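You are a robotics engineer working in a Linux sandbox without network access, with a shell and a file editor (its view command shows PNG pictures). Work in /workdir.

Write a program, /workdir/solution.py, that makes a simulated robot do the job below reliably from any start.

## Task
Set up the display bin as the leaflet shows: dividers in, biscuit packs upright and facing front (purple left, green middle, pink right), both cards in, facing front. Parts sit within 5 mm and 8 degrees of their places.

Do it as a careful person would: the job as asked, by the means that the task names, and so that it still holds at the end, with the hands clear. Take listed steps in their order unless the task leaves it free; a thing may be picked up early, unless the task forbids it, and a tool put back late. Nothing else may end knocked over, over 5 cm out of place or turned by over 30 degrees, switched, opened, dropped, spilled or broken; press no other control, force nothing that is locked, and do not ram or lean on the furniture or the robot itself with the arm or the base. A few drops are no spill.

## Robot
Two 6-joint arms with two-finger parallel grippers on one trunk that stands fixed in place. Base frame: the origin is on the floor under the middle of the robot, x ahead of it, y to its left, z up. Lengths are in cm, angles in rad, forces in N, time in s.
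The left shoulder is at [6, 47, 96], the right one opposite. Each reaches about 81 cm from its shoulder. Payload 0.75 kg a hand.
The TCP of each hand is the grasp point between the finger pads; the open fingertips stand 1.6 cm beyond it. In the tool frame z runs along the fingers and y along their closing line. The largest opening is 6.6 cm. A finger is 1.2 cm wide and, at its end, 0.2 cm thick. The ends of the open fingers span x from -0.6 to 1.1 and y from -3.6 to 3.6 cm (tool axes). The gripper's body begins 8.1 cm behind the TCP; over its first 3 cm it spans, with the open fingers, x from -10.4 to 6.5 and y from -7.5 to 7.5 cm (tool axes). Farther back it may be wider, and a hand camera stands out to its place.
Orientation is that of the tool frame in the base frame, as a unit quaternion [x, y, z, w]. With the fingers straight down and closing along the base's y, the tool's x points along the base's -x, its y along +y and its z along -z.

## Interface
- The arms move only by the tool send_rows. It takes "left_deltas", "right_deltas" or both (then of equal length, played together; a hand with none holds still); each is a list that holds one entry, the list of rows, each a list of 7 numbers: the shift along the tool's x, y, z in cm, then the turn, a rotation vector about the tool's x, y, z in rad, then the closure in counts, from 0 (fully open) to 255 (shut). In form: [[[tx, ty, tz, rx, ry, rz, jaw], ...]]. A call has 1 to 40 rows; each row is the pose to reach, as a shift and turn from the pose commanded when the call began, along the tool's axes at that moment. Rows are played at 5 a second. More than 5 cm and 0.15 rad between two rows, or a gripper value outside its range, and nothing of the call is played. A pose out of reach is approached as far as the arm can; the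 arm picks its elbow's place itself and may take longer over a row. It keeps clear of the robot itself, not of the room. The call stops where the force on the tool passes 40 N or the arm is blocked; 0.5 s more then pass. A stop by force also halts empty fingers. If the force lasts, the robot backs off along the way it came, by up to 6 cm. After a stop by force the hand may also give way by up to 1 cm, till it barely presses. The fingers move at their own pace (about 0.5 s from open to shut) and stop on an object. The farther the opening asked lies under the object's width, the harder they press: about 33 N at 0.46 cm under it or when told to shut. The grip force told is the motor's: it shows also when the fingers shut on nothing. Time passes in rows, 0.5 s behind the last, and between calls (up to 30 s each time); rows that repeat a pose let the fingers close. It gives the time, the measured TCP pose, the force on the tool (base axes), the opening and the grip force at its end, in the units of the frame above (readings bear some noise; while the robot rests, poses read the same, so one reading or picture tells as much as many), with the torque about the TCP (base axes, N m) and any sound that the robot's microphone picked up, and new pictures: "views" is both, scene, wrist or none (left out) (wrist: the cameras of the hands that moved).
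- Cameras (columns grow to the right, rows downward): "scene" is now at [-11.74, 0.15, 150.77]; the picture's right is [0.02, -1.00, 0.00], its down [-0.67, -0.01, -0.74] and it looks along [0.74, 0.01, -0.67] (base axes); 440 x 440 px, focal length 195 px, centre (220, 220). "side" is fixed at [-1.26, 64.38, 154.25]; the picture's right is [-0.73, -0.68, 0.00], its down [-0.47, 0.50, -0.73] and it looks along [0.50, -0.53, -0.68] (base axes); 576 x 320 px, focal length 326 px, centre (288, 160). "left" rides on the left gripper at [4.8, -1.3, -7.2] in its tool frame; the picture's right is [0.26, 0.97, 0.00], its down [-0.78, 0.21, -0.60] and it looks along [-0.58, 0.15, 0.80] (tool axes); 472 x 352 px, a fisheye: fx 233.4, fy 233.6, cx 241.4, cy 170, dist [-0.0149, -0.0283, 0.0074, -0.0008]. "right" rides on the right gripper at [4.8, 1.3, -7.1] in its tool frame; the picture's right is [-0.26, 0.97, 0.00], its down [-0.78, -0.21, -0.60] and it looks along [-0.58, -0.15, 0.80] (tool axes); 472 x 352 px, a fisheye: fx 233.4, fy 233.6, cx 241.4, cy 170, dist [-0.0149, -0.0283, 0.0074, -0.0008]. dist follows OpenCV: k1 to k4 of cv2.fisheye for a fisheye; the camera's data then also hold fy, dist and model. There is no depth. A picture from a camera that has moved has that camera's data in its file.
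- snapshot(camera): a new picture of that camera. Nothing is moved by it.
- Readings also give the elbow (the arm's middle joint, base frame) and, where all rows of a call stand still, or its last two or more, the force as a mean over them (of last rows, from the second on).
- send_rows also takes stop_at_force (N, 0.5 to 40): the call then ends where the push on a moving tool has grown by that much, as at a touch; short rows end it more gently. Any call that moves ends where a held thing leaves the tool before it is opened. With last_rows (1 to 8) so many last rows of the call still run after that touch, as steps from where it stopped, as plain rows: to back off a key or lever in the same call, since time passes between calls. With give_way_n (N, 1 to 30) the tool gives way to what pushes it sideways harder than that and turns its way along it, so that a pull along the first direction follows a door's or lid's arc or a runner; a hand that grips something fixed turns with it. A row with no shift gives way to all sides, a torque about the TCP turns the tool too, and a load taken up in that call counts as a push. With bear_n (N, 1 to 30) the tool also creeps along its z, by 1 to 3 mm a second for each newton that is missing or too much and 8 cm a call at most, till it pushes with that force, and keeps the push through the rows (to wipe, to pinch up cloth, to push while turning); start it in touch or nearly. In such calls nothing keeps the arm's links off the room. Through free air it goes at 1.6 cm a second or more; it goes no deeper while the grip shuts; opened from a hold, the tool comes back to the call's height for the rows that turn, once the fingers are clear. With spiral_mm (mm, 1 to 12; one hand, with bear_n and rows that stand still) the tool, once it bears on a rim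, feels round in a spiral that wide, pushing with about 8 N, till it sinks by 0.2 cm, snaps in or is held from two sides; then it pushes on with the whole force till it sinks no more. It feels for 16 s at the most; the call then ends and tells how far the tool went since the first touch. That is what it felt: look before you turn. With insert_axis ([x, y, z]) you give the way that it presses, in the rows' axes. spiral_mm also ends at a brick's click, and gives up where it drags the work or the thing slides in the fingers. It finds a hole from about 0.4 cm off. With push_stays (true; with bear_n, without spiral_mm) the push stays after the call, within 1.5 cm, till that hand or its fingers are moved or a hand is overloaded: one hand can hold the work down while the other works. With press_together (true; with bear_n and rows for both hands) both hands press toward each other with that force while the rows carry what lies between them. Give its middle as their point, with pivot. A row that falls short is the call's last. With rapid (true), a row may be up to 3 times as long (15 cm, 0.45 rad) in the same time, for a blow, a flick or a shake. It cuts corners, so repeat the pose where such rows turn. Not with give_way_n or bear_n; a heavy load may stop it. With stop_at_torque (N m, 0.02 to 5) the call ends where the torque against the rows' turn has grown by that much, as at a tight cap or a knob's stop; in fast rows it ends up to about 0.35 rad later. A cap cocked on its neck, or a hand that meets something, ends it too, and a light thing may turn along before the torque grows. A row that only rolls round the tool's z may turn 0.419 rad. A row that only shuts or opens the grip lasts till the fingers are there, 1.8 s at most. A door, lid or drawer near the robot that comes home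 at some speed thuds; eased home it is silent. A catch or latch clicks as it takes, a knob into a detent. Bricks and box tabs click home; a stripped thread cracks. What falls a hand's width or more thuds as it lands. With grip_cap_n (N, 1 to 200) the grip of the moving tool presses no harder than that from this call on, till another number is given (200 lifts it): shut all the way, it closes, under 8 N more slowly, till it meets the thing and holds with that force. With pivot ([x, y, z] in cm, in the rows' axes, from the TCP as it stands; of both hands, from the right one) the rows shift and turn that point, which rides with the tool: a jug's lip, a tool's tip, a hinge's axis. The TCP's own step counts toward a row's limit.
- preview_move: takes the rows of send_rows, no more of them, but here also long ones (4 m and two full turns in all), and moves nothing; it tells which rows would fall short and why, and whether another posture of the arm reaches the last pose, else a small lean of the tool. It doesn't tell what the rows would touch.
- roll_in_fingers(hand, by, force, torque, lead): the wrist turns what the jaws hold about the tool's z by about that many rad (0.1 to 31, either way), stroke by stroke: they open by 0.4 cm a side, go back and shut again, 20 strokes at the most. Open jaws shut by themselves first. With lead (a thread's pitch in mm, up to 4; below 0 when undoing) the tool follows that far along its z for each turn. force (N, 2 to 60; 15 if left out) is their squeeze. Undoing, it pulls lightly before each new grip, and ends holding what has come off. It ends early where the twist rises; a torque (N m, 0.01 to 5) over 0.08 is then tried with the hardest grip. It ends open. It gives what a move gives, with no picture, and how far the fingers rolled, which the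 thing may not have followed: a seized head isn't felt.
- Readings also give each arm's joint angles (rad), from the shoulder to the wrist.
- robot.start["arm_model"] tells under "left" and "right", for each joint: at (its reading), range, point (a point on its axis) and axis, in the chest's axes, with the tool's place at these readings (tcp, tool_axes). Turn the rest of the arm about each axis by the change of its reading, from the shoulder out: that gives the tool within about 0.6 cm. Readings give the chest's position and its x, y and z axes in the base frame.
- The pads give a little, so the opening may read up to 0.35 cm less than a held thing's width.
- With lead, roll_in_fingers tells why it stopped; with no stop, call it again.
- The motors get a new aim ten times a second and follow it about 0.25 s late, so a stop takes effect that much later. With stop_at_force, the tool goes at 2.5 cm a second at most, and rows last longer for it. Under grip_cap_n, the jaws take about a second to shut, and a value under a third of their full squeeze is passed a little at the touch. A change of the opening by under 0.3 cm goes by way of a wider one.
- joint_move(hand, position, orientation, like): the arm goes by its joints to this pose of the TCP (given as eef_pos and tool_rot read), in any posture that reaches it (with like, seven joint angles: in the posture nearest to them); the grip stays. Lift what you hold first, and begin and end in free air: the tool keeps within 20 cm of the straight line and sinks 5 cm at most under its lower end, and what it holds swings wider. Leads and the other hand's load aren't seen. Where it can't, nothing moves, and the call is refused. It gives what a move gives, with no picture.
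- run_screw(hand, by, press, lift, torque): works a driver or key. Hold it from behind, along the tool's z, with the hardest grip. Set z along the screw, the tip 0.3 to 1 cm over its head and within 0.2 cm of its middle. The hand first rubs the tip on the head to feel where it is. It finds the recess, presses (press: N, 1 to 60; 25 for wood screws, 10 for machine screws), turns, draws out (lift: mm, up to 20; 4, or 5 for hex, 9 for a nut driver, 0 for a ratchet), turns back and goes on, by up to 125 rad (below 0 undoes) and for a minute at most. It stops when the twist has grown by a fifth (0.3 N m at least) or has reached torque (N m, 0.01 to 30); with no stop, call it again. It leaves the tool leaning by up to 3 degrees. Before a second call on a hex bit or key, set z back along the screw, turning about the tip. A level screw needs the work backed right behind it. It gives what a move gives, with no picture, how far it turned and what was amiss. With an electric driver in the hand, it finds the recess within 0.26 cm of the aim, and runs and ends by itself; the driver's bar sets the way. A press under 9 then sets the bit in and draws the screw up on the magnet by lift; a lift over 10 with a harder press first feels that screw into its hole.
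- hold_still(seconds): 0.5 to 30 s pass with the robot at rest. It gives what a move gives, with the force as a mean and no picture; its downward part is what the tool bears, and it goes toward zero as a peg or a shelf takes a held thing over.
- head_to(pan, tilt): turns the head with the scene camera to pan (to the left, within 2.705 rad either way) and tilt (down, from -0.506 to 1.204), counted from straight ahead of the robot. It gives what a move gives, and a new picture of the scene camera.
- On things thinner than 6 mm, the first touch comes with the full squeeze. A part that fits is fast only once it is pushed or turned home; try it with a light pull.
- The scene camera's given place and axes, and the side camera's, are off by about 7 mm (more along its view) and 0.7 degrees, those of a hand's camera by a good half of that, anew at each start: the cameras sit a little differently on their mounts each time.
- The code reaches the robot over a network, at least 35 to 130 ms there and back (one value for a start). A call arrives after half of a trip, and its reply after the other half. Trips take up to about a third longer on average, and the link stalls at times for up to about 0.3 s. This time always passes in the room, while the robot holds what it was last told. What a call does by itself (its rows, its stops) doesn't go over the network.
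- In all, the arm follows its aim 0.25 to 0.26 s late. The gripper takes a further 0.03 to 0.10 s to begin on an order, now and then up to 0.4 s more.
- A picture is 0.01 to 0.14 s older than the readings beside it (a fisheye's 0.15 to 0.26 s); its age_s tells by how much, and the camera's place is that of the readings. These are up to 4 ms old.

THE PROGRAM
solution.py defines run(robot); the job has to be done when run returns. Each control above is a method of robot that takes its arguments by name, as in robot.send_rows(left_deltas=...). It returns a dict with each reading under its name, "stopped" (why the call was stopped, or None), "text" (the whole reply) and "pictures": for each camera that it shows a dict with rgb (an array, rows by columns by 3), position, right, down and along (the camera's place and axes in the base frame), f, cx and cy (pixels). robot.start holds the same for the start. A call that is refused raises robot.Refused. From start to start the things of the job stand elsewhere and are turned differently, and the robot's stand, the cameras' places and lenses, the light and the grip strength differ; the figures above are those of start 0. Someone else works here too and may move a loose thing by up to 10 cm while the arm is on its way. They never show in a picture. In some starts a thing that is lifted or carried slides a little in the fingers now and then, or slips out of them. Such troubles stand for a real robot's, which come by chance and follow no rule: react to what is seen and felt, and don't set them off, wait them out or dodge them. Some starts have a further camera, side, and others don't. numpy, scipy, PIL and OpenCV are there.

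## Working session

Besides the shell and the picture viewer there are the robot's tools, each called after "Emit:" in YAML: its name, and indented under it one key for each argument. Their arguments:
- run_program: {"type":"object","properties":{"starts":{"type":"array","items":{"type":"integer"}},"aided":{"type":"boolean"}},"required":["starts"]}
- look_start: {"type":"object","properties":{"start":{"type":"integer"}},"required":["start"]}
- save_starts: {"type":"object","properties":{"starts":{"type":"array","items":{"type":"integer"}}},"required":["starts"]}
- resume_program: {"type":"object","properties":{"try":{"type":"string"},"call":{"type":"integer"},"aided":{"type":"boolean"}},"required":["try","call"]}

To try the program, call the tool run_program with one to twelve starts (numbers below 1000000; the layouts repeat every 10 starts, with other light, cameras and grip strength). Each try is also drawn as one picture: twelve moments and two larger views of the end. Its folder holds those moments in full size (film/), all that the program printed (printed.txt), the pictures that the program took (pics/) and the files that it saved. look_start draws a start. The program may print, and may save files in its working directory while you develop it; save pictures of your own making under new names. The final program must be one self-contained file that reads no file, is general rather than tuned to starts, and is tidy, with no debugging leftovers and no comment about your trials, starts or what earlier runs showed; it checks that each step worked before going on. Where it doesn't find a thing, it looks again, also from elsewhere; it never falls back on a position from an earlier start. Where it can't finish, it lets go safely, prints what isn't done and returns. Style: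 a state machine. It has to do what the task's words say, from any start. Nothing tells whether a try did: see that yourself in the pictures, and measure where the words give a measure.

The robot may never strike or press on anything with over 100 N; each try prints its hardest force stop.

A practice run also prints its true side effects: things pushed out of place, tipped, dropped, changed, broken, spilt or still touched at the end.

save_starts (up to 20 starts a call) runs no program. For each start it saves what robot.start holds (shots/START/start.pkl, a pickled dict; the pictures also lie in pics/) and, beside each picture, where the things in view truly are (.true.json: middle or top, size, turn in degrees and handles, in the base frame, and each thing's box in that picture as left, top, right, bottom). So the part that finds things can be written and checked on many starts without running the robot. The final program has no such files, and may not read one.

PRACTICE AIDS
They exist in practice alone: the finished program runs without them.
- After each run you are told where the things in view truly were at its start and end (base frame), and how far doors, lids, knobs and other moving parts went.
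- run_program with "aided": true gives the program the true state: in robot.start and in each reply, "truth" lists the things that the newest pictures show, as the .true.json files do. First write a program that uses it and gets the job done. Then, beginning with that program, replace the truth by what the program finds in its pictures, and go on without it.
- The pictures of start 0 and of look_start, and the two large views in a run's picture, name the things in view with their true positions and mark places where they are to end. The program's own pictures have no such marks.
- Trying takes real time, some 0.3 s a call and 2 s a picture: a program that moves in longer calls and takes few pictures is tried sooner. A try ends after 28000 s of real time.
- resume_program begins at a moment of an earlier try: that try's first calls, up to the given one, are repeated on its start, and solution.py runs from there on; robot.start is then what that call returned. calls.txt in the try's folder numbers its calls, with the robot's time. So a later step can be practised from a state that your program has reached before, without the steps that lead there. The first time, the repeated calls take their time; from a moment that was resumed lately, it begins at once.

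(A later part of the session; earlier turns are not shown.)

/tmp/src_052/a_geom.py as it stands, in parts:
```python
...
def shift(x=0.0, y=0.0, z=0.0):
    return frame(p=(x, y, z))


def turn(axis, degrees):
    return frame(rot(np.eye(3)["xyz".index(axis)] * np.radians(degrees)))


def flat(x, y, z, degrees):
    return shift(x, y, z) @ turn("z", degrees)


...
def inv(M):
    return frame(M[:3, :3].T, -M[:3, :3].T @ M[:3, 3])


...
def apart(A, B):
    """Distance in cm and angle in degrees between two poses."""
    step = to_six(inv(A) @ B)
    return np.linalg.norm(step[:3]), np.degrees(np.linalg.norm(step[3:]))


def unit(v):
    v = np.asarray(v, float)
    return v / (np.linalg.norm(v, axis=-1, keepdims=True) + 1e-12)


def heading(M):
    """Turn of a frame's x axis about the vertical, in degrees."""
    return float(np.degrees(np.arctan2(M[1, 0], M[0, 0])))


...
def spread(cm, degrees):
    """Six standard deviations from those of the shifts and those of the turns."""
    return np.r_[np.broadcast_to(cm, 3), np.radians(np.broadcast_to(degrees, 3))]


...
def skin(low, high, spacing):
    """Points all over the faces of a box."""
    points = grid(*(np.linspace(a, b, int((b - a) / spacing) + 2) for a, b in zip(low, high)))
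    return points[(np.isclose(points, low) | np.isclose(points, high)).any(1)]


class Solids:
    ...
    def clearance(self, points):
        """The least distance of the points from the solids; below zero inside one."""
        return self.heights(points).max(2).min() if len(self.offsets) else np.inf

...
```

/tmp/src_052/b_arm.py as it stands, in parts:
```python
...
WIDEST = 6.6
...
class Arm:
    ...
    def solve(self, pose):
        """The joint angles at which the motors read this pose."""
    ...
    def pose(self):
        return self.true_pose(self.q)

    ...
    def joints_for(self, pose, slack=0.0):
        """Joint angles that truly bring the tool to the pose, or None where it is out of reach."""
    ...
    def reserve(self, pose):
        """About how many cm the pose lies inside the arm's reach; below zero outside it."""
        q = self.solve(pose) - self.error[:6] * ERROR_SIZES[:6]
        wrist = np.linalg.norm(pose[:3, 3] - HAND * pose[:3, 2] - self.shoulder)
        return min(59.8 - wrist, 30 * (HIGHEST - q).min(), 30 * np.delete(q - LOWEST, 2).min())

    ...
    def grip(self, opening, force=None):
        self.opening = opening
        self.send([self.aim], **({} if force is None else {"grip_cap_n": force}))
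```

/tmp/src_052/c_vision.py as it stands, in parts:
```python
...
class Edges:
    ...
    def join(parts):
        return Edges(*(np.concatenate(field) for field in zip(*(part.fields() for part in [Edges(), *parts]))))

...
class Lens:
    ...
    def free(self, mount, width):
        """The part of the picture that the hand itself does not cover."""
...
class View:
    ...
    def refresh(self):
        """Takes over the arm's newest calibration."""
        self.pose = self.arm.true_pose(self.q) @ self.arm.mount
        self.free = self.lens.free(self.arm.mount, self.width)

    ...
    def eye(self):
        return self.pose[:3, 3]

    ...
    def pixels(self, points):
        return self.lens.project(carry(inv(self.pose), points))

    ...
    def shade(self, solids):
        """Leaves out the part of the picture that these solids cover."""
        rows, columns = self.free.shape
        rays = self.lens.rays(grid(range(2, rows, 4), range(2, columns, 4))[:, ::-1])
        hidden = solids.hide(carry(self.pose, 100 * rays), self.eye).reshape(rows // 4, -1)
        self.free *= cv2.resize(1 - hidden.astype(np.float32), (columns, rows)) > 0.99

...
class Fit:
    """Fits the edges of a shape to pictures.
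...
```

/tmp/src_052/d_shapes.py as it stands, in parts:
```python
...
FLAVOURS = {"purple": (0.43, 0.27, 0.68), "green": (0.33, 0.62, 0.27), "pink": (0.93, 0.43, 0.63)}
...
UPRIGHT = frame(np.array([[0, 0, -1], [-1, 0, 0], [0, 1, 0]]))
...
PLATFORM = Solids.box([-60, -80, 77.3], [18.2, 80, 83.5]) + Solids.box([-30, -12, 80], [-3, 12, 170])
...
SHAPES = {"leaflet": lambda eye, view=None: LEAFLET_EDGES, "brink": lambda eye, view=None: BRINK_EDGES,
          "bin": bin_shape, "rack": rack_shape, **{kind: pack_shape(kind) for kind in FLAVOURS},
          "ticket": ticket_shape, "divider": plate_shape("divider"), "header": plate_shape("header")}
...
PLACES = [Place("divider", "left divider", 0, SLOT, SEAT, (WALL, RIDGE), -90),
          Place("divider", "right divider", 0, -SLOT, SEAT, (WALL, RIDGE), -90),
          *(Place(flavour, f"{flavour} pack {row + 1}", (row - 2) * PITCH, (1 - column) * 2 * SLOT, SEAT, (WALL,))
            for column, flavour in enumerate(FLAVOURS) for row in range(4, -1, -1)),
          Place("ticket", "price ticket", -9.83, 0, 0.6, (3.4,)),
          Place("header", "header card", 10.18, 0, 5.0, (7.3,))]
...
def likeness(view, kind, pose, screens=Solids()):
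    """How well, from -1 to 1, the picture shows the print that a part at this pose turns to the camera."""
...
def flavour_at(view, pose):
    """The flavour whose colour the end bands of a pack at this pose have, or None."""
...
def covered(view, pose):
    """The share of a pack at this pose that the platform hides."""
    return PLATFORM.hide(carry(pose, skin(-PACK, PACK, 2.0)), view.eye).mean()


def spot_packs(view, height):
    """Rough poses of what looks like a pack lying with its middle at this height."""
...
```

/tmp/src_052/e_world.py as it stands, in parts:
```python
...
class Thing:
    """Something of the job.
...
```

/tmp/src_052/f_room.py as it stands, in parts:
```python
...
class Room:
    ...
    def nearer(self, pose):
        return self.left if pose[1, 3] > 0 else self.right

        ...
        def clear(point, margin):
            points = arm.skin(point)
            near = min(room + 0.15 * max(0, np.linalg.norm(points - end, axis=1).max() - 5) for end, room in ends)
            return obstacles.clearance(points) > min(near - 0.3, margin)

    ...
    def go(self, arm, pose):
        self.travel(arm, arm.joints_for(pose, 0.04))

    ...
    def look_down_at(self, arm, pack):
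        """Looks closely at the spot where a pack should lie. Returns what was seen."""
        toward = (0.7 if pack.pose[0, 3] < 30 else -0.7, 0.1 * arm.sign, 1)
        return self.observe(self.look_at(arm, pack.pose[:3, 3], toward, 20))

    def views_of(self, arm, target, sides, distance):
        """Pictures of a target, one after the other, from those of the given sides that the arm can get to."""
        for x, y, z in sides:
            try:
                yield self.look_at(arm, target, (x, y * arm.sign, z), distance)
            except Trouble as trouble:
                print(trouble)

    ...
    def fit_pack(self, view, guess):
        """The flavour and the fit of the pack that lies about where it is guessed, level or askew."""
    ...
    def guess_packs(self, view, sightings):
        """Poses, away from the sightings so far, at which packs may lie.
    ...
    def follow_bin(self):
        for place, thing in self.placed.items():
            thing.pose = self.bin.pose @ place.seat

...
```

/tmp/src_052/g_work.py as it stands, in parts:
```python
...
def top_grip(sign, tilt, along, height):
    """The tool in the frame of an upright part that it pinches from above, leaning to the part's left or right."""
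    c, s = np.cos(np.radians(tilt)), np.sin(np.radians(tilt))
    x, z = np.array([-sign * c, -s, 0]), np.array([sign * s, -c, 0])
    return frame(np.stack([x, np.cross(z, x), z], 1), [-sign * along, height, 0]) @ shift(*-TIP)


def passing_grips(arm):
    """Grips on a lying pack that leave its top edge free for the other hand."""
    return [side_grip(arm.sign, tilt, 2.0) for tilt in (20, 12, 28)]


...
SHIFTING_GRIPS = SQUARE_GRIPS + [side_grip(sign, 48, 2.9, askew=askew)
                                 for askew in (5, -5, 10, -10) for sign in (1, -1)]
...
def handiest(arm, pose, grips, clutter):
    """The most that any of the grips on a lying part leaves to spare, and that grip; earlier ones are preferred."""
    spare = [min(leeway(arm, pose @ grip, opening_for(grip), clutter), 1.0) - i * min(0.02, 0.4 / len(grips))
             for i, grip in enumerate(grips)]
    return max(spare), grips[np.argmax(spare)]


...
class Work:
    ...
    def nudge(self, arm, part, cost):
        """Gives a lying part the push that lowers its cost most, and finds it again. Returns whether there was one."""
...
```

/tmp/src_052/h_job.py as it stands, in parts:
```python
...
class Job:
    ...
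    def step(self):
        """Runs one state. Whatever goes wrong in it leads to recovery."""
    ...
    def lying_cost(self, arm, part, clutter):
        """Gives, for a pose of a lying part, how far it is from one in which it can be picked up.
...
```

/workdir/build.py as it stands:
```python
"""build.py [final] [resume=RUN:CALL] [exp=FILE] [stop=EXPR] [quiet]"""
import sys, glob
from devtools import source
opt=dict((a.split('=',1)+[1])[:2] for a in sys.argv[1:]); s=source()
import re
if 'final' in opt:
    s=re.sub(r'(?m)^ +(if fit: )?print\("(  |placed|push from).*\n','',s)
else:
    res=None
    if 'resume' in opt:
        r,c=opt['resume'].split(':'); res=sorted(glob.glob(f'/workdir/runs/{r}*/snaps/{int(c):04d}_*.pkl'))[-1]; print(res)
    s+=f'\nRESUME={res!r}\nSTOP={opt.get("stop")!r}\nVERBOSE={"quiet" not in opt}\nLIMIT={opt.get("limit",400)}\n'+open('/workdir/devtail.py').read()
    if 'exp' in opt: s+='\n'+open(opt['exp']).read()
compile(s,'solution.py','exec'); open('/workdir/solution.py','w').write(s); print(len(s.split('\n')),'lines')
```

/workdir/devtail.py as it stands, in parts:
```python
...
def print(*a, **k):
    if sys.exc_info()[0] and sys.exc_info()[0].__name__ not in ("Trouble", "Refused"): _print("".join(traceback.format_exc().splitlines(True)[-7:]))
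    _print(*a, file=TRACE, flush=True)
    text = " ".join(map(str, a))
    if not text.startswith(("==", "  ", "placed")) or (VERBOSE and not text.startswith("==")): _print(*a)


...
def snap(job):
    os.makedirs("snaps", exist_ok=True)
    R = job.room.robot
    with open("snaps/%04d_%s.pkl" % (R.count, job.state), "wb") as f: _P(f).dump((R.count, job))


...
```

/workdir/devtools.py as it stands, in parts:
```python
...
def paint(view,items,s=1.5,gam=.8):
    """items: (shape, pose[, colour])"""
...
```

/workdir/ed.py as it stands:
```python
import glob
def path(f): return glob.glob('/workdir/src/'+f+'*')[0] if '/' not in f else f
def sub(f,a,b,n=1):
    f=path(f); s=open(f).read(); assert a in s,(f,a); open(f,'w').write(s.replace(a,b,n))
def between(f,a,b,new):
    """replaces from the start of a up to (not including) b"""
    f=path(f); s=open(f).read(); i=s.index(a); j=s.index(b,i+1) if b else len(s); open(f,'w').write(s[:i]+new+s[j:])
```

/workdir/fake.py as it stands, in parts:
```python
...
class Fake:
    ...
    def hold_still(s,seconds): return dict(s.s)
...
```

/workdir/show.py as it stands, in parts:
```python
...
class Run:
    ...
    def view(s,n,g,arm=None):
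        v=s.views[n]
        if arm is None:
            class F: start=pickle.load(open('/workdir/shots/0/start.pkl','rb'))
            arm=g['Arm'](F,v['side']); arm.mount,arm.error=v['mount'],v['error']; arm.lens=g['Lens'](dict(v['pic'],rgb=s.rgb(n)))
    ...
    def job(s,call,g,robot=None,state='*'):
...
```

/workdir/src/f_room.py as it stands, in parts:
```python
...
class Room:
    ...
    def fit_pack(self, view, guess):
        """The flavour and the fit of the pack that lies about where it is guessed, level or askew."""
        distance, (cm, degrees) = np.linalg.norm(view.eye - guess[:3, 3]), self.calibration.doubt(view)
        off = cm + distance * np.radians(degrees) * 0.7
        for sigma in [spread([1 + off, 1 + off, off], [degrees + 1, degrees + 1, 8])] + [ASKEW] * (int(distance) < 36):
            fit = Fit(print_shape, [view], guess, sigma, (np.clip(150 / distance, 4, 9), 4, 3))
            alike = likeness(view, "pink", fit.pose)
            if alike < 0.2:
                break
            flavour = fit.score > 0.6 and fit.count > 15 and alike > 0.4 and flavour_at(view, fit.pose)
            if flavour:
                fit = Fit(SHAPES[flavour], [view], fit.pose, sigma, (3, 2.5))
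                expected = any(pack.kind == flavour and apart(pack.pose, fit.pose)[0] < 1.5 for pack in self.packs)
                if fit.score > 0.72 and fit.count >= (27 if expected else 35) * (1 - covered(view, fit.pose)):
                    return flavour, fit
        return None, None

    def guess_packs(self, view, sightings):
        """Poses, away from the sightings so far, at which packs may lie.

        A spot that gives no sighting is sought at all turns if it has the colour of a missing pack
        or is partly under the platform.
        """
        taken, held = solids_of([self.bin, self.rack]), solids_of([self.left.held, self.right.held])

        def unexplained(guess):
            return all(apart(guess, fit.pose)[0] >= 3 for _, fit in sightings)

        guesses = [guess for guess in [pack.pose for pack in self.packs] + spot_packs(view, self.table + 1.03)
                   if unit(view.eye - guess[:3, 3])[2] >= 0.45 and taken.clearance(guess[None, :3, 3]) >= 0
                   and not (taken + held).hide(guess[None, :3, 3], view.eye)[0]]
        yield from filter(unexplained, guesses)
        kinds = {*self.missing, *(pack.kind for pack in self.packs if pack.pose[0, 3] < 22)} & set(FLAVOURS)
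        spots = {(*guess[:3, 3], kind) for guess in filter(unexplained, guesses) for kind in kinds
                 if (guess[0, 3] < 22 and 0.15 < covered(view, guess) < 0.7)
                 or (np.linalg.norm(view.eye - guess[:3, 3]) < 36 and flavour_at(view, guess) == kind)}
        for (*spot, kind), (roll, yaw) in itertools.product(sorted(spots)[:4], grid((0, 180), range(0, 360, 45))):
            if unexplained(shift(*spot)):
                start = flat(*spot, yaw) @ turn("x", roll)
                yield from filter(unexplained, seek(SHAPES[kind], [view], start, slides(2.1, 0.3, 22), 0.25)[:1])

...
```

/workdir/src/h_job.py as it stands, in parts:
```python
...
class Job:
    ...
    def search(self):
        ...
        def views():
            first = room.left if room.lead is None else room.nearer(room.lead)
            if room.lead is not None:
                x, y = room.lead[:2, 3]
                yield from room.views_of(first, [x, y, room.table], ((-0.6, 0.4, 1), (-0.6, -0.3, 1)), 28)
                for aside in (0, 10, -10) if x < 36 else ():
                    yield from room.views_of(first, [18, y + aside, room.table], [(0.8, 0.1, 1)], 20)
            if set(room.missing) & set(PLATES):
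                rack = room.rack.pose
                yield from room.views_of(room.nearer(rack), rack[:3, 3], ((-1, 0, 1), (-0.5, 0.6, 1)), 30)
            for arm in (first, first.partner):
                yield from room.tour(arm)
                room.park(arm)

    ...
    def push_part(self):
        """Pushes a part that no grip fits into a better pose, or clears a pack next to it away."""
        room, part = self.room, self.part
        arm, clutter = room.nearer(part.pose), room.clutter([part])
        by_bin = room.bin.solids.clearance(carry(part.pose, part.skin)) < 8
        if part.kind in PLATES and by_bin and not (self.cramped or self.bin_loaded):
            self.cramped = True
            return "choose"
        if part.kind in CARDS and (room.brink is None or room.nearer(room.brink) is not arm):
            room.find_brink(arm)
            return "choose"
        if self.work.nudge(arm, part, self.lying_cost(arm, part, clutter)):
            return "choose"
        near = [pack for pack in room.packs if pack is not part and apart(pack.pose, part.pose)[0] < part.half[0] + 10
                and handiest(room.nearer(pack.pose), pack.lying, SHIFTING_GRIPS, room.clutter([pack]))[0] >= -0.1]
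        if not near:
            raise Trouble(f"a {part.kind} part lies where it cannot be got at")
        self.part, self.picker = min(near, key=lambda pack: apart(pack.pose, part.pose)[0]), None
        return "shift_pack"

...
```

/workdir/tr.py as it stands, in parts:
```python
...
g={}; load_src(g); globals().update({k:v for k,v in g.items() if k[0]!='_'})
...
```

View /workdir/v/a.png

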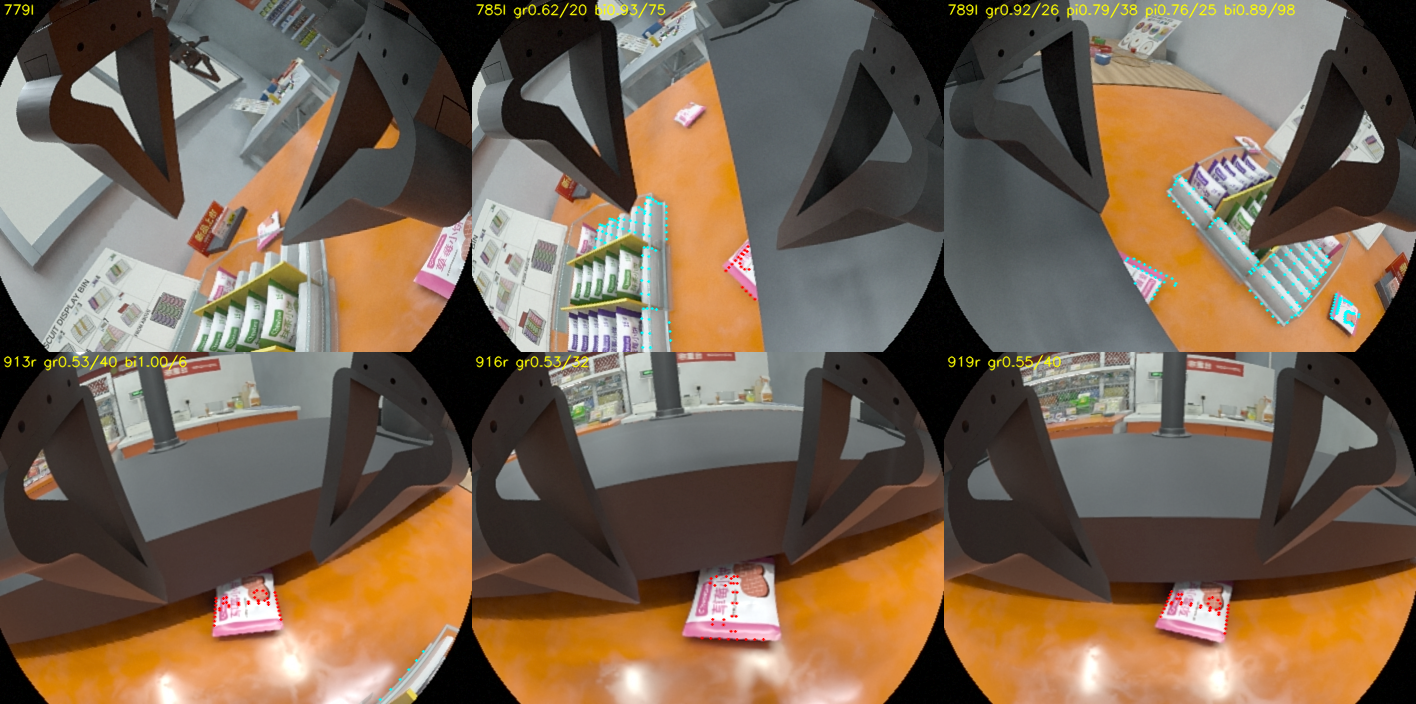

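```bash
cd /workdir; cat tr.py | head -40; cat > t61.py <<'E'
from tr import *
import glob,os,re
for d in sorted(glob.glob('/workdir/runs/0[345]*')):
    name=os.path.basename(d)
    if name[:3] not in ('037','048','049','051','052'): continue
    snaps=sorted(glob.glob(d+'/snaps/*.pkl'))
    idx=[i for i,s in enumerate(snaps) if s.endswith('_search.pkl')]
    if not idx: continue
    r=Run(name)
    import pickle
    for i in idx:
        c=int(os.path.basename(snaps[i])[:4])
        later=[int(os.path.basename(s)[:4]) for s in snaps if int(os.path.basename(s)[:4])>c]
        earlier=[os.path.basename(s) for s in snaps if int(os.path.basename(s)[:4])<c and 'recover' not in s and 'choose' not in s]
        if not later: continue
        try: a=r.job(c,g); b=r.job(later[0],g)
        except Exception as e: print(name,c,e); continue
        lead=a.room.lead
        if lead is None or lead[2,3]<83 : continue
        new=[p for p in b.room.packs+b.room.strays if all(np.linalg.norm(p.pose[:2,3]-q.pose[:2,3])>1.5 for q in a.room.packs)]
        print(name,c,earlier[-1][5:-4],'lead',lead[:3,3].round(1),'n',lead[:3,2].round(1),'->',[(p.kind[:2],p.pose[:2,3].round(1),round(g['heading'](p.pose)),int(np.sign(p.pose[2,2]))) for p in new])
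E
python t61.py 2>&1 | sed 's/array//g' | cut -c1-170
```

```text
"""tr.py RUN lo hi : goals, misses and forces of the moves"""
from show import *
g={}; load_src(g); globals().update({k:v for k,v in g.items() if k[0]!='_'})
def moves(name,lo,hi):
    r=Run(name); c=max(int(os.path.basename(f)[:4]) for f in glob.glob(r.dir+'/snaps/*') if int(os.path.basename(f)[:4])<=lo); job=r.job(c,g)
    for n,side,fn,before,goal,way,q,cmd,held in r.log['notes']:
        if lo<=n<=hi:
            arm=getattr(job.room,side); rep=r.calls[n][3]; P=arm.true_pose(goal)
            print(n,side[0],fn[:3],P[:3,3].round(1),'tilt %.0f'%np.degrees(np.arccos(-P[2,2])),'miss',(arm.true_pose(q)-P)[:3,3],'F',rep[side+'_wrist_force'],'w',rep[side+'_width'],'q2 %.3f q3 %.2f'%(goal[1],goal[2]))
    return r,job
if __name__=='__main__': moves(sys.argv[1],int(sys.argv[2]),int(sys.argv[3]))
037_start33 255 hand_over lead [27.4  0.  89.9] n [-0.9 -0.   0.5] -> [('pu', ([26.3,  0.8]), -103, 1)]
037_start37 333 hand_over lead [49.3 20.5 99.8] n [-0.3  0.1  0.9] -> [('pu', ([50.2, 19.4]), 121, -1)]
037_start38 487 hand_over lead [27.4  0.3 89.8] n [-0.9  0.   0.5] -> []
048_start45 392 hand_over lead [ 66.6 -44.4  90.2] n [-0.1  0.1  1. ] -> [('pu', ([ 69.6, -54.8]), -97, -1)]
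048_start54 470 hand_over lead [55.1 43.1 87.9] n [-0.1 -0.   1. ] -> [('gr', ([51. , 51.2]), -82, 1)]
049_start64 1447 hand_over lead [22.6 -1.  92.2] n [-0.7  0.7  0.3] -> [('pi', ([18.9,  6.3]), -62, -1)]
049_start64 1538 hand_over lead [27.7  0.1 90.2] n [0.4 0.7 0.5] -> [('pi', ([21.3,  0.9]), 120, 1)]
049_start66 233 insert lead [42.5 -4.3 85.5] n [ 0.1  1.  -0. ] -> [('di', ([42., -4.]), 177, -1)]
051_start64 638 hand_over lead [ 44.1 -31.   87. ] n [-0.1 -0.   1. ] -> [('gr', ([ 42.9, -36.1]), -138, 1)]
051_start71 706 insert lead [43.2 -5.7 86.2] n [-1.  -0.1  0.1] -> [('pi', ([27. , -1.7]), -22, 1)]
051_start73 819 hand_over lead [27.4  0.  89.8] n [-0.9 -0.   0.5] -> [('pi', ([18.5, -0.7]), -85, -1)]
052_start78 694 hand_over lead [44.  41.1 85.5] n [-0.1 -0.2  1. ] -> [('pi', ([55.1, 43. ]), 87, -1)]
052_start88 782 hand_over lead [27.3  0.1 89.8] n [-0.9 -0.   0.5] -> [('pi', ([20.7, -0.7]), -145, 1)]
```

```bash
cd /workdir; cat > t62.py <<'E'
from tr import *
r=Run('052_start88'); job=r.job(913,g); room=job.room
true=flat(18.4,.9,room.table+1.03,160)
for n in (785,789,913,916,919,925,929,932,935,938):
    side=next((v['side'] for v in r.log['views'] if v['n']==n),None)
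    if not side: continue
    v=r.view(n,g,getattr(room,side)); v.refresh(); v.shade(PLATFORM)
    sp=[s for s in spot_packs(v,room.table+1.03) if s[0,3]<26 and abs(s[1,3])<10]
    f=Fit(print_shape,[v],true,spread([1,1,.2],[1,1,8]),(8,4,3)); f2=Fit(SHAPES['pink'],[v],f.pose,spread([1,1,.2],[1,1,8]),(3,2.5))
    print(n,side,v.eye.round(0),'steep %.2f'%unit(v.eye-true[:3,3])[2],'cov %.2f'%covered(v,true),'spots',[(s[:2,3].round(1),round(heading(s))) for s in sp],'| print %.2f/%d'%(f.score,f.count),'alike %.2f'%likeness(v,'pink',f.pose),flavour_at(v,f.pose),'full %.2f/%d'%(f2.score,f2.count),f2.pose[:2,3].round(1),round(heading(f2.pose)))
E
python t62.py 2>&1 | sed 's/array//g'
```

```text
785 left [14.  9. 97.] steep 0.92 cov 0.78 spots [(([20.3,  1.3]), 180), (([20.3,  1.3]), 0), (([20.3,  1.3]), -90), (([20.3,  1.3]), 90), (([20.3, -5. ]), 0), (([20.3, -5. ]), 180), (([20.3, -5. ]), 0), (([20.3, -5. ]), 180)] | print 0.16/4 alike 0.00 None full 0.12/14 [18.6  0.8] 160
789 left [13. -7. 97.] steep 0.92 cov 0.78 spots [(([20.7,  0.7]), 0), (([20.7,  0.7]), 180), (([20.7,  0.7]), -90), (([20.7,  0.7]), -60), (([20.7, -5. ]), 180), (([20.7, -5. ]), 0), (([20.7, -5. ]), 180), (([20.7, -5. ]), 0)] | print 0.00/2 alike 0.00 None full 0.07/11 [18.6  0.8] 160
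913 right [33. -3. 92.] steep 0.74 cov 0.26 spots [(([20.3,  0.3]), -105), (([20.3,  0.3]), 75), (([20.3,  0.3]), 165), (([20.3,  0.3]), -15)] | print 0.96/27 alike 0.74 pink full 0.72/40 [18.9  0.6] 160
916 right [29. -3. 87.] steep 0.73 cov 0.22 spots [(([20. ,  0.3]), -105), (([20. ,  0.3]), 75), (([20. ,  0.3]), 165), (([20. ,  0.3]), -15)] | print 1.00/24 alike 0.74 pink full 0.76/38 [18.9  0.6] 160
919 right [33. -3. 92.] steep 0.74 cov 0.26 spots [(([20.3,  0.3]), -105), (([20.3,  0.3]), 75), (([20.3,  0.3]), 165), (([20.3,  0.3]), -15)] | print 0.96/28 alike 0.68 pink full 0.74/42 [18.9  0.6] 160
925 right [  8. -10.  97.] steep 0.81 cov 1.00 spots [(([24. , -2.7]), 180), (([24. , -2.7]), 0), (([24. , -2.7]), 180), (([24. , -2.7]), 0), (([24.3,  3.7]), 180), (([24.3,  3.7]), 0), (([24.3,  3.7]), 180), (([24.3,  3.7]), 0)] | print 0.00/0 alike 0.00 None full 0.00/0 [18.4  0.9] 160
929 right [ 7.  6. 97.] steep 0.87 cov 1.00 spots [(([24. ,  3.3]), 180), (([24. ,  3.3]), 0), (([24. ,  3.3]), 180), (([24. ,  3.3]), 0), (([24. , -0.7]), 180), (([24. , -0.7]), 0), (([24. , -0.7]), 180), (([24. , -0.7]), 0)] | print 0.00/0 alike 0.00 None full 0.00/0 [18.4  0.9] 160
932 right [30. -3. 90.] steep 0.76 cov 0.26 spots [(([20.3,  0.3]), -105), (([20.3,  0.3]), 75), (([20.3,  0.3]), 165), (([20.3,  0.3]), -15)] | print 0.96/27 alike 0.67 None full 0.74/42 [18.9  0.7] 160
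935 right [31.  7. 90.] steep 0.73 cov 0.26 spots [(([20.3,  0.7]), -105), (([20.3,  0.7]), 75), (([20.3,  0.7]), 165), (([20.3,  0.7]), -15)] | print 0.96/32 alike 0.67 pink full 0.82/46 [18.9  0.6] 159
938 right [ 30. -13.  90.] steep 0.62 cov 0.26 spots [(([21. , -0.7]), 45), (([21. , -0.7]), -135), (([21. , -0.7]), -105), (([21. , -0.7]), 75)] | print 1.00/16 alike 0.56 pink full 0.57/28 [19.   0.7] 160
```

```bash
cd /workdir; cat > t63.py <<'E'
from tr import *
r=Run('052_start88'); job=r.job(913,g); room=job.room
for n in (913,916,935):
    v=r.view(n,g,room.right); v.refresh(); v.shade(PLATFORM)
    s=[]
    for guess in room.guess_packs(v,s):
        if guess[0,3]>26: continue
        fl,fit=room.fit_pack(v,guess)
        f=Fit(print_shape,[v],guess,spread([1,1,.2],[1,1,8]),(8,4,3)); f2=Fit(SHAPES['pink'],[v],f.pose,spread([1,1,.2],[1,1,8]),(3,2.5))
        if f.score>.6 or guess[0,3]>19.8: print(n,guess[:2,3].round(1),round(heading(guess)),int(guess[2,2]),'cov %.2f'%covered(v,guess),fl,'print %.2f/%d'%(f.score,f.count),'alike %.2f'%likeness(v,'pink',f.pose),flavour_at(v,f.pose),'full %.2f/%d'%(f2.score,f2.count),f2.pose[:2,3].round(1))
true=flat(18.9,.6,room.table+1.03,160)
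ims=[]
for n in (916,935):
    v=r.view(n,g,room.right); v.refresh(); v.shade(PLATFORM)
    f2=Fit(SHAPES['pink'],[v],true,spread([1,1,.2],[1,1,8]),(4,3,2.5)); c=v.pixels(true[:3,3]).astype(int)
    v.rgb=v.rgb*(0.6+0.4*v.free[...,None]); im=paint(v,[(SHAPES['pink'],f2.pose)],4)
    ims.append(im[max(0,c[1]-70)*4:][:560,max(0,c[0]-70)*4:][:,:560][::-1,::-1])
cv2.imwrite('v/a.png',np.hstack([cv2.resize(i,(560,560)) for i in ims])[...,::-1])
E
python t63.py 2>&1 | sed 's/array//g' | head -40
```

```text
913 [21.1 -1.2] -176 1 cov 0.00 None print 0.19/31 alike -0.28 None full 0.19/55 [21.3 -1.6]
913 [20.3  0.3] -105 -1 cov 0.02 None print 0.38/40 alike 0.30 None full 0.23/64 [20.3  0.1]
913 [20.3  0.3] 75 -1 cov 0.02 None print 0.33/40 alike -0.06 None full 0.22/63 [20.   0.2]
913 [20.3  0.3] 165 -1 cov 0.07 None print 0.46/30 alike -0.07 None full 0.34/48 [20.1  0.3]
913 [20.3  0.3] -15 -1 cov 0.07 None print 0.47/32 alike -0.05 None full 0.30/50 [20.1  0.3]
916 [21.1 -1.2] -176 1 cov 0.00 None print 0.23/29 alike -0.24 None full 0.17/53 [21.3 -1.3]
916 [20.   0.3] -105 -1 cov 0.04 None print 0.40/40 alike 0.14 None full 0.31/62 [19.8  0.2]
916 [20.   0.3] 75 -1 cov 0.04 None print 0.29/40 alike -0.07 None full 0.23/64 [19.9  0.2]
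916 [20.   0.3] 165 -1 cov 0.07 None print 0.45/30 alike -0.07 None full 0.29/51 [20.   0.3]
916 [20.   0.3] -15 -1 cov 0.07 None print 0.53/32 alike -0.06 None full 0.34/53 [20.   0.3]
935 [21.1 -1.2] -176 1 cov 0.00 None print 0.16/32 alike -0.43 None full 0.11/56 [21.3 -1.2]
935 [20.3  0.7] -105 -1 cov 0.02 None print 0.44/33 alike 0.10 None full 0.31/55 [20.1  0.3]
935 [20.3  0.7] 75 -1 cov 0.02 None print 0.38/33 alike -0.08 None full 0.26/55 [20.1  0.3]
935 [20.3  0.7] 165 -1 cov 0.07 None print 0.36/37 alike -0.14 None full 0.23/59 [20.1  0.6]
935 [20.3  0.7] -15 -1 cov 0.07 None print 0.34/37 alike -0.14 None full 0.21/59 [20.1  0.6]
```

```bash
cd /workdir; cat > t64.py <<'E'
from tr import *
r=Run('052_start88'); job=r.job(913,g); room=job.room
pack=room.packs[0]; print(len(room.packs))
clutter=room.clutter([pack])+room.top
for x in (17.5,18,18.5,19,19.5,20,20.5,21,22,23):
    row=[]
    for h in range(0,180,15):
        pack.pose=flat(x,.6,room.table+1.03,h)
        row.append(max(handiest(a,pack.lying,SHIFTING_GRIPS,clutter)[0] for a in room.arms))
    print(x,np.round(row,1))
E
python t64.py; grep -v choose runs/051_start73/trace.txt | awk '/== 819 search/,/placed/' | grep -v "^  off\|^  grasp" | awk '{printf "%s | ", $0}' | sed 's/ t=[0-9]*//g' | cut -c1-600;  grep -v choose runs/051_start73/trace.txt | grep -B4 -A10 "push from \[18" | awk '{printf "%s | ", $0}' | sed 's/ t=[0-9]*//g' | cut -c1-900
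```

```text
1
17.5 [-0.6 -1.4 -3.7 -4.5 -4.  -3.4 -3.6 -3.3 -6.  -5.1 -3.6 -1.3]
18 [-0.5 -0.9 -2.7 -4.5 -4.3 -3.7 -3.4 -3.5 -6.7 -5.  -2.6 -0.8]
18.5 [ 0.1 -1.  -1.7 -3.6 -4.6 -4.  -3.3 -3.8 -3.2 -4.  -1.6 -1. ]
19 [ 0.7 -0.4 -1.3 -3.1 -4.8 -4.8 -3.6 -3.4 -3.4 -3.  -1.1 -0.4]
19.5 [ 0.8  0.1 -1.4 -2.1 -4.4 -4.  -4.1 -4.  -3.5 -2.  -1.   0.1]
20 [ 0.8  0.3 -0.5 -1.4 -3.4 -5.5 -4.1 -4.7 -3.3 -1.  -0.4  0.3]
20.5 [ 0.8  0.4  0.1 -1.  -2.4 -3.5 -3.4 -4.4 -2.3 -0.7  0.1  0.4]
21 [ 0.8  0.8  0.1 -0.4 -1.4 -3.7 -5.8 -3.6 -1.3 -0.4  0.2  0.8]
22 [ 0.9  0.8  0.  -0.2 -0.7 -1.8 -4.2 -1.7 -0.5 -0.2  0.1  0.8]
23 [ 0.9  0.6  0.2 -0.3 -0.3 -0.9 -2.7 -0.7 -0.3 -0.1  0.6  0.8]
== 819 search | == 829 take_pack | == 829 shift_pack | == 829 push_part | push from [ 61.8 -20.3] -75 expect [ 62.04 -22.08] -130 | == 836 take_pack | == 844 hand_over | == 855 insert | placed pink pack 2 0.92/33 [-0.   0.1 -0.2  0.5 -0.6 -0.2] | 
placed pink pack 2 0.92/33 [-0.   0.1 -0.2  0.5 -0.6 -0.2] | == 881 take_pack | == 881 shift_pack | == 881 push_part | push from [18.51 -0.67] -85 expect [17.41  1.64] -4 | == 888 take_pack | == 888 shift_pack | == 896 put_down | == 902 take_pack | == 909 hand_over |   grasp 0.96/35 [-1.2  0.9  0.  -0.2 -0.7  0.5] 5.74 |   grasp 0.97/40 [ 0.8  0.8 -1.2  0.8 -0.4  0.2] 2.04 | == 921 insert |   grasp 0.94/50 [-1.2  0.4 -0.1 -0.   0.   0.5] 2.04 |   off [ 0.32  2.8  -1.98  0.32  3.74 -1.93] | 
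```

```bash
cd /workdir; cat > /tmp/e4.py <<'E'
from ed import *
sub('f','''                 if (guess[0, 3] < 22 and 0.15 < covered(view, guess) < 0.7)
''','''                 if (guess[0, 3] < 22 and covered(view, guess) < 0.7)
''')
sub('f','''        or is partly under the platform.''','''        or lies by the platform.''')
sub('h','''                yield from room.views_of(first, [x, y, room.table], ((-0.6, 0.4, 1), (-0.6, -0.3, 1)), 28)
                for aside in (0, 10, -10) if x < 36 else ():
                    yield from room.views_of(first, [18, y + aside, room.table], [(0.8, 0.1, 1)], 20)
''','''                for aside in (0, 10, -10) if x < 36 else ():
                    yield from room.views_of(first, [20, y + aside, room.table], [(0.8, 0.1, 1)], 20)
                yield from room.views_of(first, [x, y, room.table], ((-0.6, 0.4, 1), (-0.6, -0.3, 1)), 28)
''')
sub('h','''        room, part = self.room, self.part
        arm, clutter = room.nearer(part.pose), room.clutter([part])
''','''        room, part = self.room, self.part
        arm, thought = room.nearer(part.pose), part.pose
        if part.kind in FLAVOURS and part.pose[0, 3] < 24:
            # The platform may have hidden much of it so far.
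            room.look_down_at(arm, part)
            if part not in room.packs or apart(thought, part.pose)[0] > 0.7:
                return "choose"
''')
sub('h','''        if self.work.nudge(arm, part, self.lying_cost(arm, part, clutter)):''','''        if self.work.nudge(arm, part, self.lying_cost(arm, part, room.clutter([part]))):''')
E
python /tmp/e4.py; python t63.py 2>&1 | sed 's/array//g' | grep pink | head; cat exp_j.py; grep "take_pack" runs/052_start83/trace.txt | head -3
```

```text
913 [19.1  0.8] 157 1 cov 0.17 pink print 0.96/28 alike 0.74 pink full 0.70/40 [18.9  0.6]
913 [19.1  0.6] 160 1 cov 0.17 pink print 0.96/27 alike 0.74 pink full 0.72/40 [18.9  0.6]
913 [19.   0.6] 160 1 cov 0.19 pink print 0.96/27 alike 0.74 pink full 0.72/40 [18.9  0.6]
916 [18.9  0.5] 157 1 cov 0.17 pink print 1.00/24 alike 0.74 pink full 0.71/38 [18.9  0.6]
916 [18.8  0.6] 160 1 cov 0.19 None print 1.00/24 alike 0.74 pink full 0.71/38 [18.9  0.6]
916 [20.2  1.4] 67 -1 cov 0.04 None print 0.34/40 alike 0.05 pink full 0.25/64 [20.3  1.3]
916 [19.   0.6] 160 1 cov 0.17 None print 1.00/24 alike 0.74 pink full 0.74/38 [18.9  0.6]
935 [19.1  0.7] 157 1 cov 0.19 pink print 0.96/32 alike 0.67 pink full 0.82/46 [18.9  0.6]
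935 [18.8  0.7] 158 1 cov 0.19 pink print 0.96/32 alike 0.67 pink full 0.82/46 [18.9  0.6]
935 [19.   0.6] 160 1 cov 0.19 pink print 0.96/32 alike 0.67 pink full 0.84/46 [18.9  0.6]
def X_loop(job, limit=260):
    R = job.room.robot; task = job.task
    while job.state and R.count - LOG["base"] < limit and job.task == task:
        snap(job)
        print("==", R.count, job.state, "t=%.0f" % R.time)
        job.step()


def experiment(job):
    room = job.room; arm = room.holder
    room.go(arm, shift(room.bin.pose[0, 3] + 5 - arm.held.pose[0, 3], 0, 0) @ arm.pose)
    print("drop at", arm.held.pose[:3, 3])
    arm.grip(3); arm.grip(0)
    X_loop(job)
== 240 take_pack t=421
== 279 take_pack t=495
== 315 take_pack t=566
```

View /workdir/v/a.png

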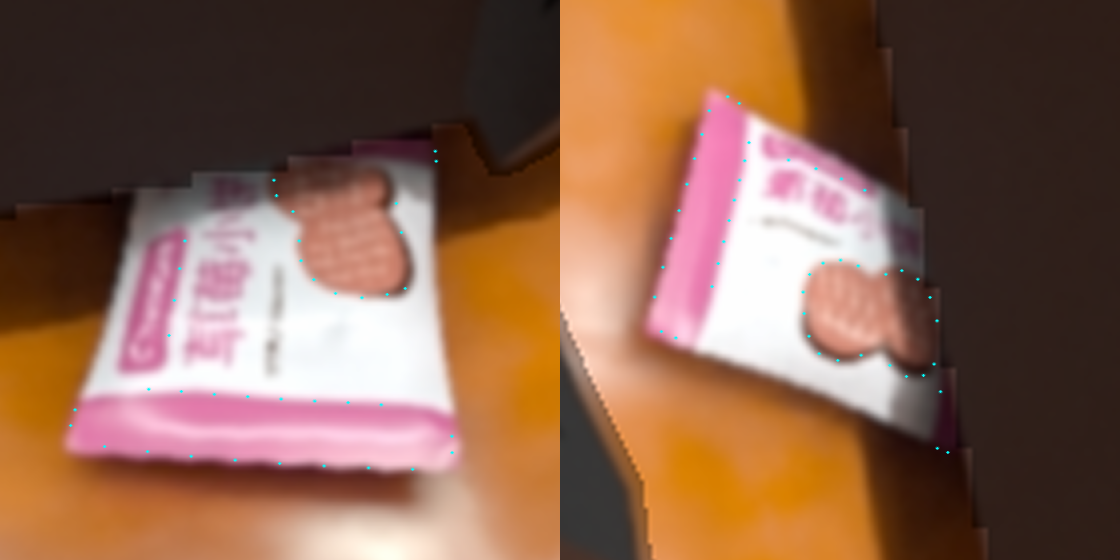

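```bash
cd /workdir; python - <<'E'
from ed import *
sub('f','''                if fit.score > 0.72 and fit.count >= (27 if expected else 35) * (1 - covered(view, fit.pose)):
''','''                enough = (27 if expected else 35) * (1 - covered(view, fit.pose))
                if fit.score > (0.65 if alike > 0.65 else 0.72) and fit.count >= enough:
''')
E
cat > exp_k.py <<'E'
def X_step(job):
    R = job.room.robot
    snap(job); print("==", R.count, job.state, "t=%.0f" % R.time); job.step()


def X_gap(job):
    return [p for p in job.room.packs if p.pose[0, 3] < 45 and abs(p.pose[1, 3]) < 12 and getattr(p, "tries", 0) < 7]


def experiment(job):
    room = job.room
    for x, z, pitch in VARIANTS:
        job.rounds.clear(); job.troubles.clear()
        for _ in range(12):
            if job.state == "hand_over": break
            X_step(job)
        arm = room.holder
        if not arm: return
        room.go(arm, shift(x, 0, z) @ turn("y", pitch) @ UPRIGHT @ inv(arm.held.grasp))
        room.robot.hold_still(seconds=0.5)
        arm.grip(WIDEST); arm.grip(0, 8)
        known = list(room.packs)
        job.state = "recover"
        for _ in range(3): X_step(job)
        new = [p for p in room.packs if p not in known]
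        print("DROP", x, z, pitch, arm.side, "->", [(p.pose[:3, 3].round(1), round(heading(p.pose)), p.pose[2, 2].round(2)) for p in new], room.robot.count)
        while X_gap(job):
            job.part, job.picker, job.state = X_gap(job)[0], None, "shift_pack"
            job.part.tries = getattr(job.part, "tries", 0) + 1
            while job.state != "choose": X_step(job)
        print("left in gap", [p.pose[:2, 3].round(1) for p in room.packs if p.pose[0, 3] < 30 and abs(p.pose[1, 3]) < 12], room.missing)
E
(echo "VARIANTS=[(27.5,90,30)]*4"; cat exp_k.py) > /tmp/x.py; python build.py resume=052_start83:240 exp=/tmp/x.py quiet limit=2000
```

```text
/workdir/runs/052_start83/snaps/0240_take_pack.pkl
2997 lines
```

Emit:
resume_program:
  try: "052_start83"
  call: 240

```text
start 83: the program ran to its end; ended at 811 s after 179 calls; force stops 0; side effects: none; picture: runs/053_start83/film.png
truly, at the start (base frame, cm): bin divider middle [65.7, -35.1, 77.6], turned -104.0 degrees; bin divider middle [68.6, -35.8, 77.6], turned -104.0 degrees; price ticket middle [62.6, -34.3, 77.0], turned -104.0 degrees; header card middle [71.6, -36.5, 78.2], turned -104.0 degrees; blueberry biscuit pack middle [54.8, -45.7, 75.0], turned -89.0 degrees; blueberry biscuit pack middle [31.1, 15.7, 75.0], turned -81.0 degrees; blueberry biscuit pack middle [74.1, 31.6, 75.0], turned -93.0 degrees; blueberry biscuit pack middle [38.5, -31.9, 75.0], turned -97.0 degrees; blueberry biscuit pack middle [55.4, 20.8, 75.0], turned -108.0 degrees; matcha biscuit pack middle [52.4, -32.7, 75.0], turned -69.0 degrees; matcha biscuit pack middle [55.2, 31.2, 75.0], turned -78.0 degrees; matcha biscuit pack middle [45.1, -44.3, 75.0], turned -86.0 degrees; matcha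 biscuit pack middle [53.2, 46.3, 75.0], turned -94.0 degrees; matcha biscuit pack middle [61.8, 42.2, 75.0], turned -93.0 degrees; strawberry biscuit pack middle [42.4, 25.3, 75.0], turned -2.0 degrees; strawberry biscuit pack middle [41.2, -21.2, 75.0], turned -117.0 degrees
truly, at the end (base frame, cm): 
DROP 27.5 90 30 right -> [(array([23.2, -0.8, 75.1]), -88, np.float64(1.0))] 259
push from [23.16 -0.77] -88 expect [25.16 -5.65] -48
left in gap [] []
DROP 27.5 90 30 right -> [(array([21.5,  2.8, 75.1]), 128, np.float64(1.0))] 304
push from [21.51  2.78] 128 expect [20.25  4.05] -178
left in gap [] []
DROP 27.5 90 30 right -> [(array([25.8,  2.3, 75.1]), 10, np.float64(1.0))] 351
left in gap [] []
DROP 27.5 90 30 right -> [(array([26.2, 10.4, 75.2]), 45, np.float64(-1.0))] 402
left in gap [] []
calls 419 pictures 23 robot time 811.3 real 419 cpu 51
```

```bash
cd /workdir; cat > t65.py <<'E'
from tr import *
r=Run('052_start83'); job=r.job(240,g); room=job.room
room.bin.pose=flat(41.5,0,room.table,0); room.follow_bin()
for p in PLACES[2:17]: room.placed[p]=Thing(p.kind,room.bin.pose@p.seat)
fixed=room.clutter()+room.top
for pitch in (0,15,30,45,60,75):
  for z in (86,88,90):
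    row=[]
    for x in (27.5,29.5):
        M=shift(x,0,z)@turn('y',pitch)@UPRIGHT; res=[];cl=[];j5=[]
        for giver in room.arms:
            taker=giver.partner; giver.width=5.8; taker.width=3.8
            for arm,grip in ((giver,passing_grips(giver)[0]),(giver,passing_grips(giver)[2]),(taker,top_grip(taker.sign,33,.3,1)),(taker,top_grip(taker.sign,12,.3,1))):
                for back in (0,-6):
                    P=M@grip@shift(z=back); q=arm.joints_for(P); res.append(arm.reserve(P)); cl.append(fixed.clearance(arm.skin(q)) if q is not None else -9); j5.append(arm.solve(P)[4])
        row.append('x %.1f reserve %.1f clear %.1f j5 %.2f..%.2f'%(x,min(res),min(cl),min(j5),max(j5)))
    print(pitch,z,' | '.join(row))
E
python t65.py
```

```text
0 86 x 27.5 reserve 6.2 clear -3.0 j5 0.55..1.48 | x 29.5 reserve 7.2 clear -2.7 j5 0.59..1.46
0 88 x 27.5 reserve 7.6 clear -3.0 j5 0.60..1.47 | x 29.5 reserve 8.3 clear -3.0 j5 0.63..1.45
0 90 x 27.5 reserve 8.3 clear -2.1 j5 0.65..1.46 | x 29.5 reserve 7.4 clear -1.0 j5 0.68..1.44
15 86 x 27.5 reserve 6.7 clear -2.0 j5 0.82..1.38 | x 29.5 reserve 5.6 clear -1.7 j5 0.86..1.42
15 88 x 27.5 reserve 6.0 clear -1.1 j5 0.86..1.43 | x 29.5 reserve 4.9 clear 0.0 j5 0.90..1.47
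15 90 x 27.5 reserve 5.3 clear -1.1 j5 0.90..1.49 | x 29.5 reserve 4.2 clear 1.2 j5 0.94..1.53
30 86 x 27.5 reserve 3.5 clear -0.5 j5 0.81..1.62 | x 29.5 reserve 2.2 clear 0.3 j5 0.78..1.69
30 88 x 27.5 reserve 3.0 clear 0.8 j5 0.79..1.68 | x 29.5 reserve 1.7 clear 1.5 j5 0.76..1.74
30 90 x 27.5 reserve 2.4 clear 1.8 j5 0.78..1.73 | x 29.5 reserve 1.1 clear 2.8 j5 0.74..1.80
45 86 x 27.5 reserve 0.6 clear 1.1 j5 0.53..1.88 | x 29.5 reserve -1.4 clear -9.0 j5 0.49..2.05
45 88 x 27.5 reserve 0.2 clear 3.1 j5 0.52..1.93 | x 29.5 reserve -1.2 clear -9.0 j5 0.49..2.08
45 90 x 27.5 reserve -0.2 clear -9.0 j5 0.53..1.99 | x 29.5 reserve -1.6 clear -9.0 j5 0.49..2.10
60 86 x 27.5 reserve -4.3 clear -9.0 j5 0.32..2.12 | x 29.5 reserve -4.4 clear -9.0 j5 0.29..2.14
60 88 x 27.5 reserve -3.4 clear -9.0 j5 0.35..2.14 | x 29.5 reserve -3.6 clear -9.0 j5 0.33..2.15
60 90 x 27.5 reserve -2.4 clear -9.0 j5 0.39..2.15 | x 29.5 reserve -3.8 clear -9.0 j5 0.38..2.17
75 86 x 27.5 reserve -7.6 clear -9.0 j5 0.36..2.18 | x 29.5 reserve -8.3 clear -9.0 j5 0.38..2.20
75 88 x 27.5 reserve -6.6 clear -9.0 j5 0.42..2.19 | x 29.5 reserve -7.4 clear -9.0 j5 0.44..2.21
75 90 x 27.5 reserve -5.7 clear -9.0 j5 0.48..2.20 | x 29.5 reserve -6.4 clear -9.0 j5 0.49..2.22
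```

```bash
cd /workdir; for s in 77 85; do awk '/placed price ticket/,/return_bin/' runs/052_start$s/trace.txt | grep -v choose | cut -c1-100 | awk '{printf "%s | ", $0}' | sed 's/ t=[0-9]*//g'; echo; done; grep -B3 -A3 "pull_rack: the" runs/052_start87/trace.txt | grep "^==" | grep -v choose | tr '\n' ' '
```

```text
placed price ticket 1.00/66 [-1.   0.8 -0.2 -0.2 -0.5  0.2] | == 894 take_plate |   rack 0.97/90 [-0.1  0.1 -0.2 -0.   0.   0.1] |   plate 3 1.00/57 [-0.1  0.2 -3.6 -6.5  0.2 -0.1] | == 907 insert |   grasp 1.00/79 [-1.4  3.1  0.2  0.1 -0.1 -0. ] 0.19 |   display 0.63/243 [-1.6  1.5 -1.2 -0.1  0.   0.1] |   grasp 1.00/81 [ 1.7 -2.8  0.8 -0.1  0.1 -0.2] 0.19 |   off [ 1.06 -0.93  0.6   1.05 -1.97 -0.13] | header card, insert: the right hand met something on its way down | == 926 recover | == 931 insert |   grasp 1.00/79 [-1.7  2.6 -0.   0.1 -0.   0.8] 0.19 |   display 0.63/235 [-1.6  1.7 -1.  -0.1  0.   0.3] |   grasp 1.00/81 [ 1.7 -1.6  0.2  0.1  0.1 -0.1] 0.19 |   off [ 1.95 -2.19  0.38  1.95 -2.17  0.29] |   display 0.65/234 [-1.5  1.5 -1.1 -0.1  0.   0.2] |   grasp 1.00/81 [ 0.3  0.1 -0.1  0.1 -0.   0.1] 0.19 |   off [ 0.15 -1.53  0.88  0.15 -1.39  1.22] | placed header card 0.68/89 [-0.2  1.1  0.9  0.2  0.9 -0.5] | == 967 return_bin | 
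placed price ticket 0.95/66 [-0.4  1.  -0.4 -0.5 -0.2  0.2] | == 905 take_plate |   rack 0.99/94 [-0.1 -0.1  0.3  0.   0.  -0.1] |   plate 3 0.67/62 [-6.2 -0.1  0.1  0.6 -0.1 -0.1] | == 915 insert |   grasp 1.00/79 [ 6.1  0.8  0.1  0.2 -0.1 -0.2] 0.18 |   display 0.68/245 [-2.   1.5  1.7 -0.2  0.  -0. ] |   grasp 1.00/79 [ 0.7 -1.2  0.5  0.1 -0.1  0.2] 0.18 |   off [-2.11  2.83 -3.59 -2.11  2.5  -2.25] |   display 0.68/244 [-1.7  1.6  1.9 -0.2  0.  -0.1] |   grasp 1.00/79 [-0.4  1.  -0.1  0.1  0.   0.1] 0.18 |   off [ 0.2  -1.94  0.25  0.2  -1.58  0.76] | header card, insert: the right hand met something on its way down | == 949 recover | == 954 insert |   grasp 1.00/79 [-0.3  0.9 -0.3  0.1  0.1  0.6] 0.18 |   display 0.60/243 [-1.8  1.8  0.9  0.1  0.  -0.1] |   grasp 1.00/79 [ 0.8 -1.3  0.6 -0.2 -0.  -0.1] 0.18 |   off [ 0.41 -0.31  0.57  0.4  -0.79  0.82] | placed header card 0.74/82 [-0.9  1.1  1.1  0.5 -1.   0.3] | == 976 return_bin | 
== 247 pull_rack t=470 == 253 recover t=480 == 256 take_plate t=485 == 259 pull_rack t=490 == 265 recover t=500 == 268 take_plate t=505 == 271 pull_rack t=509 == 277 recover t=519 == 280 take_plate t=524 
```

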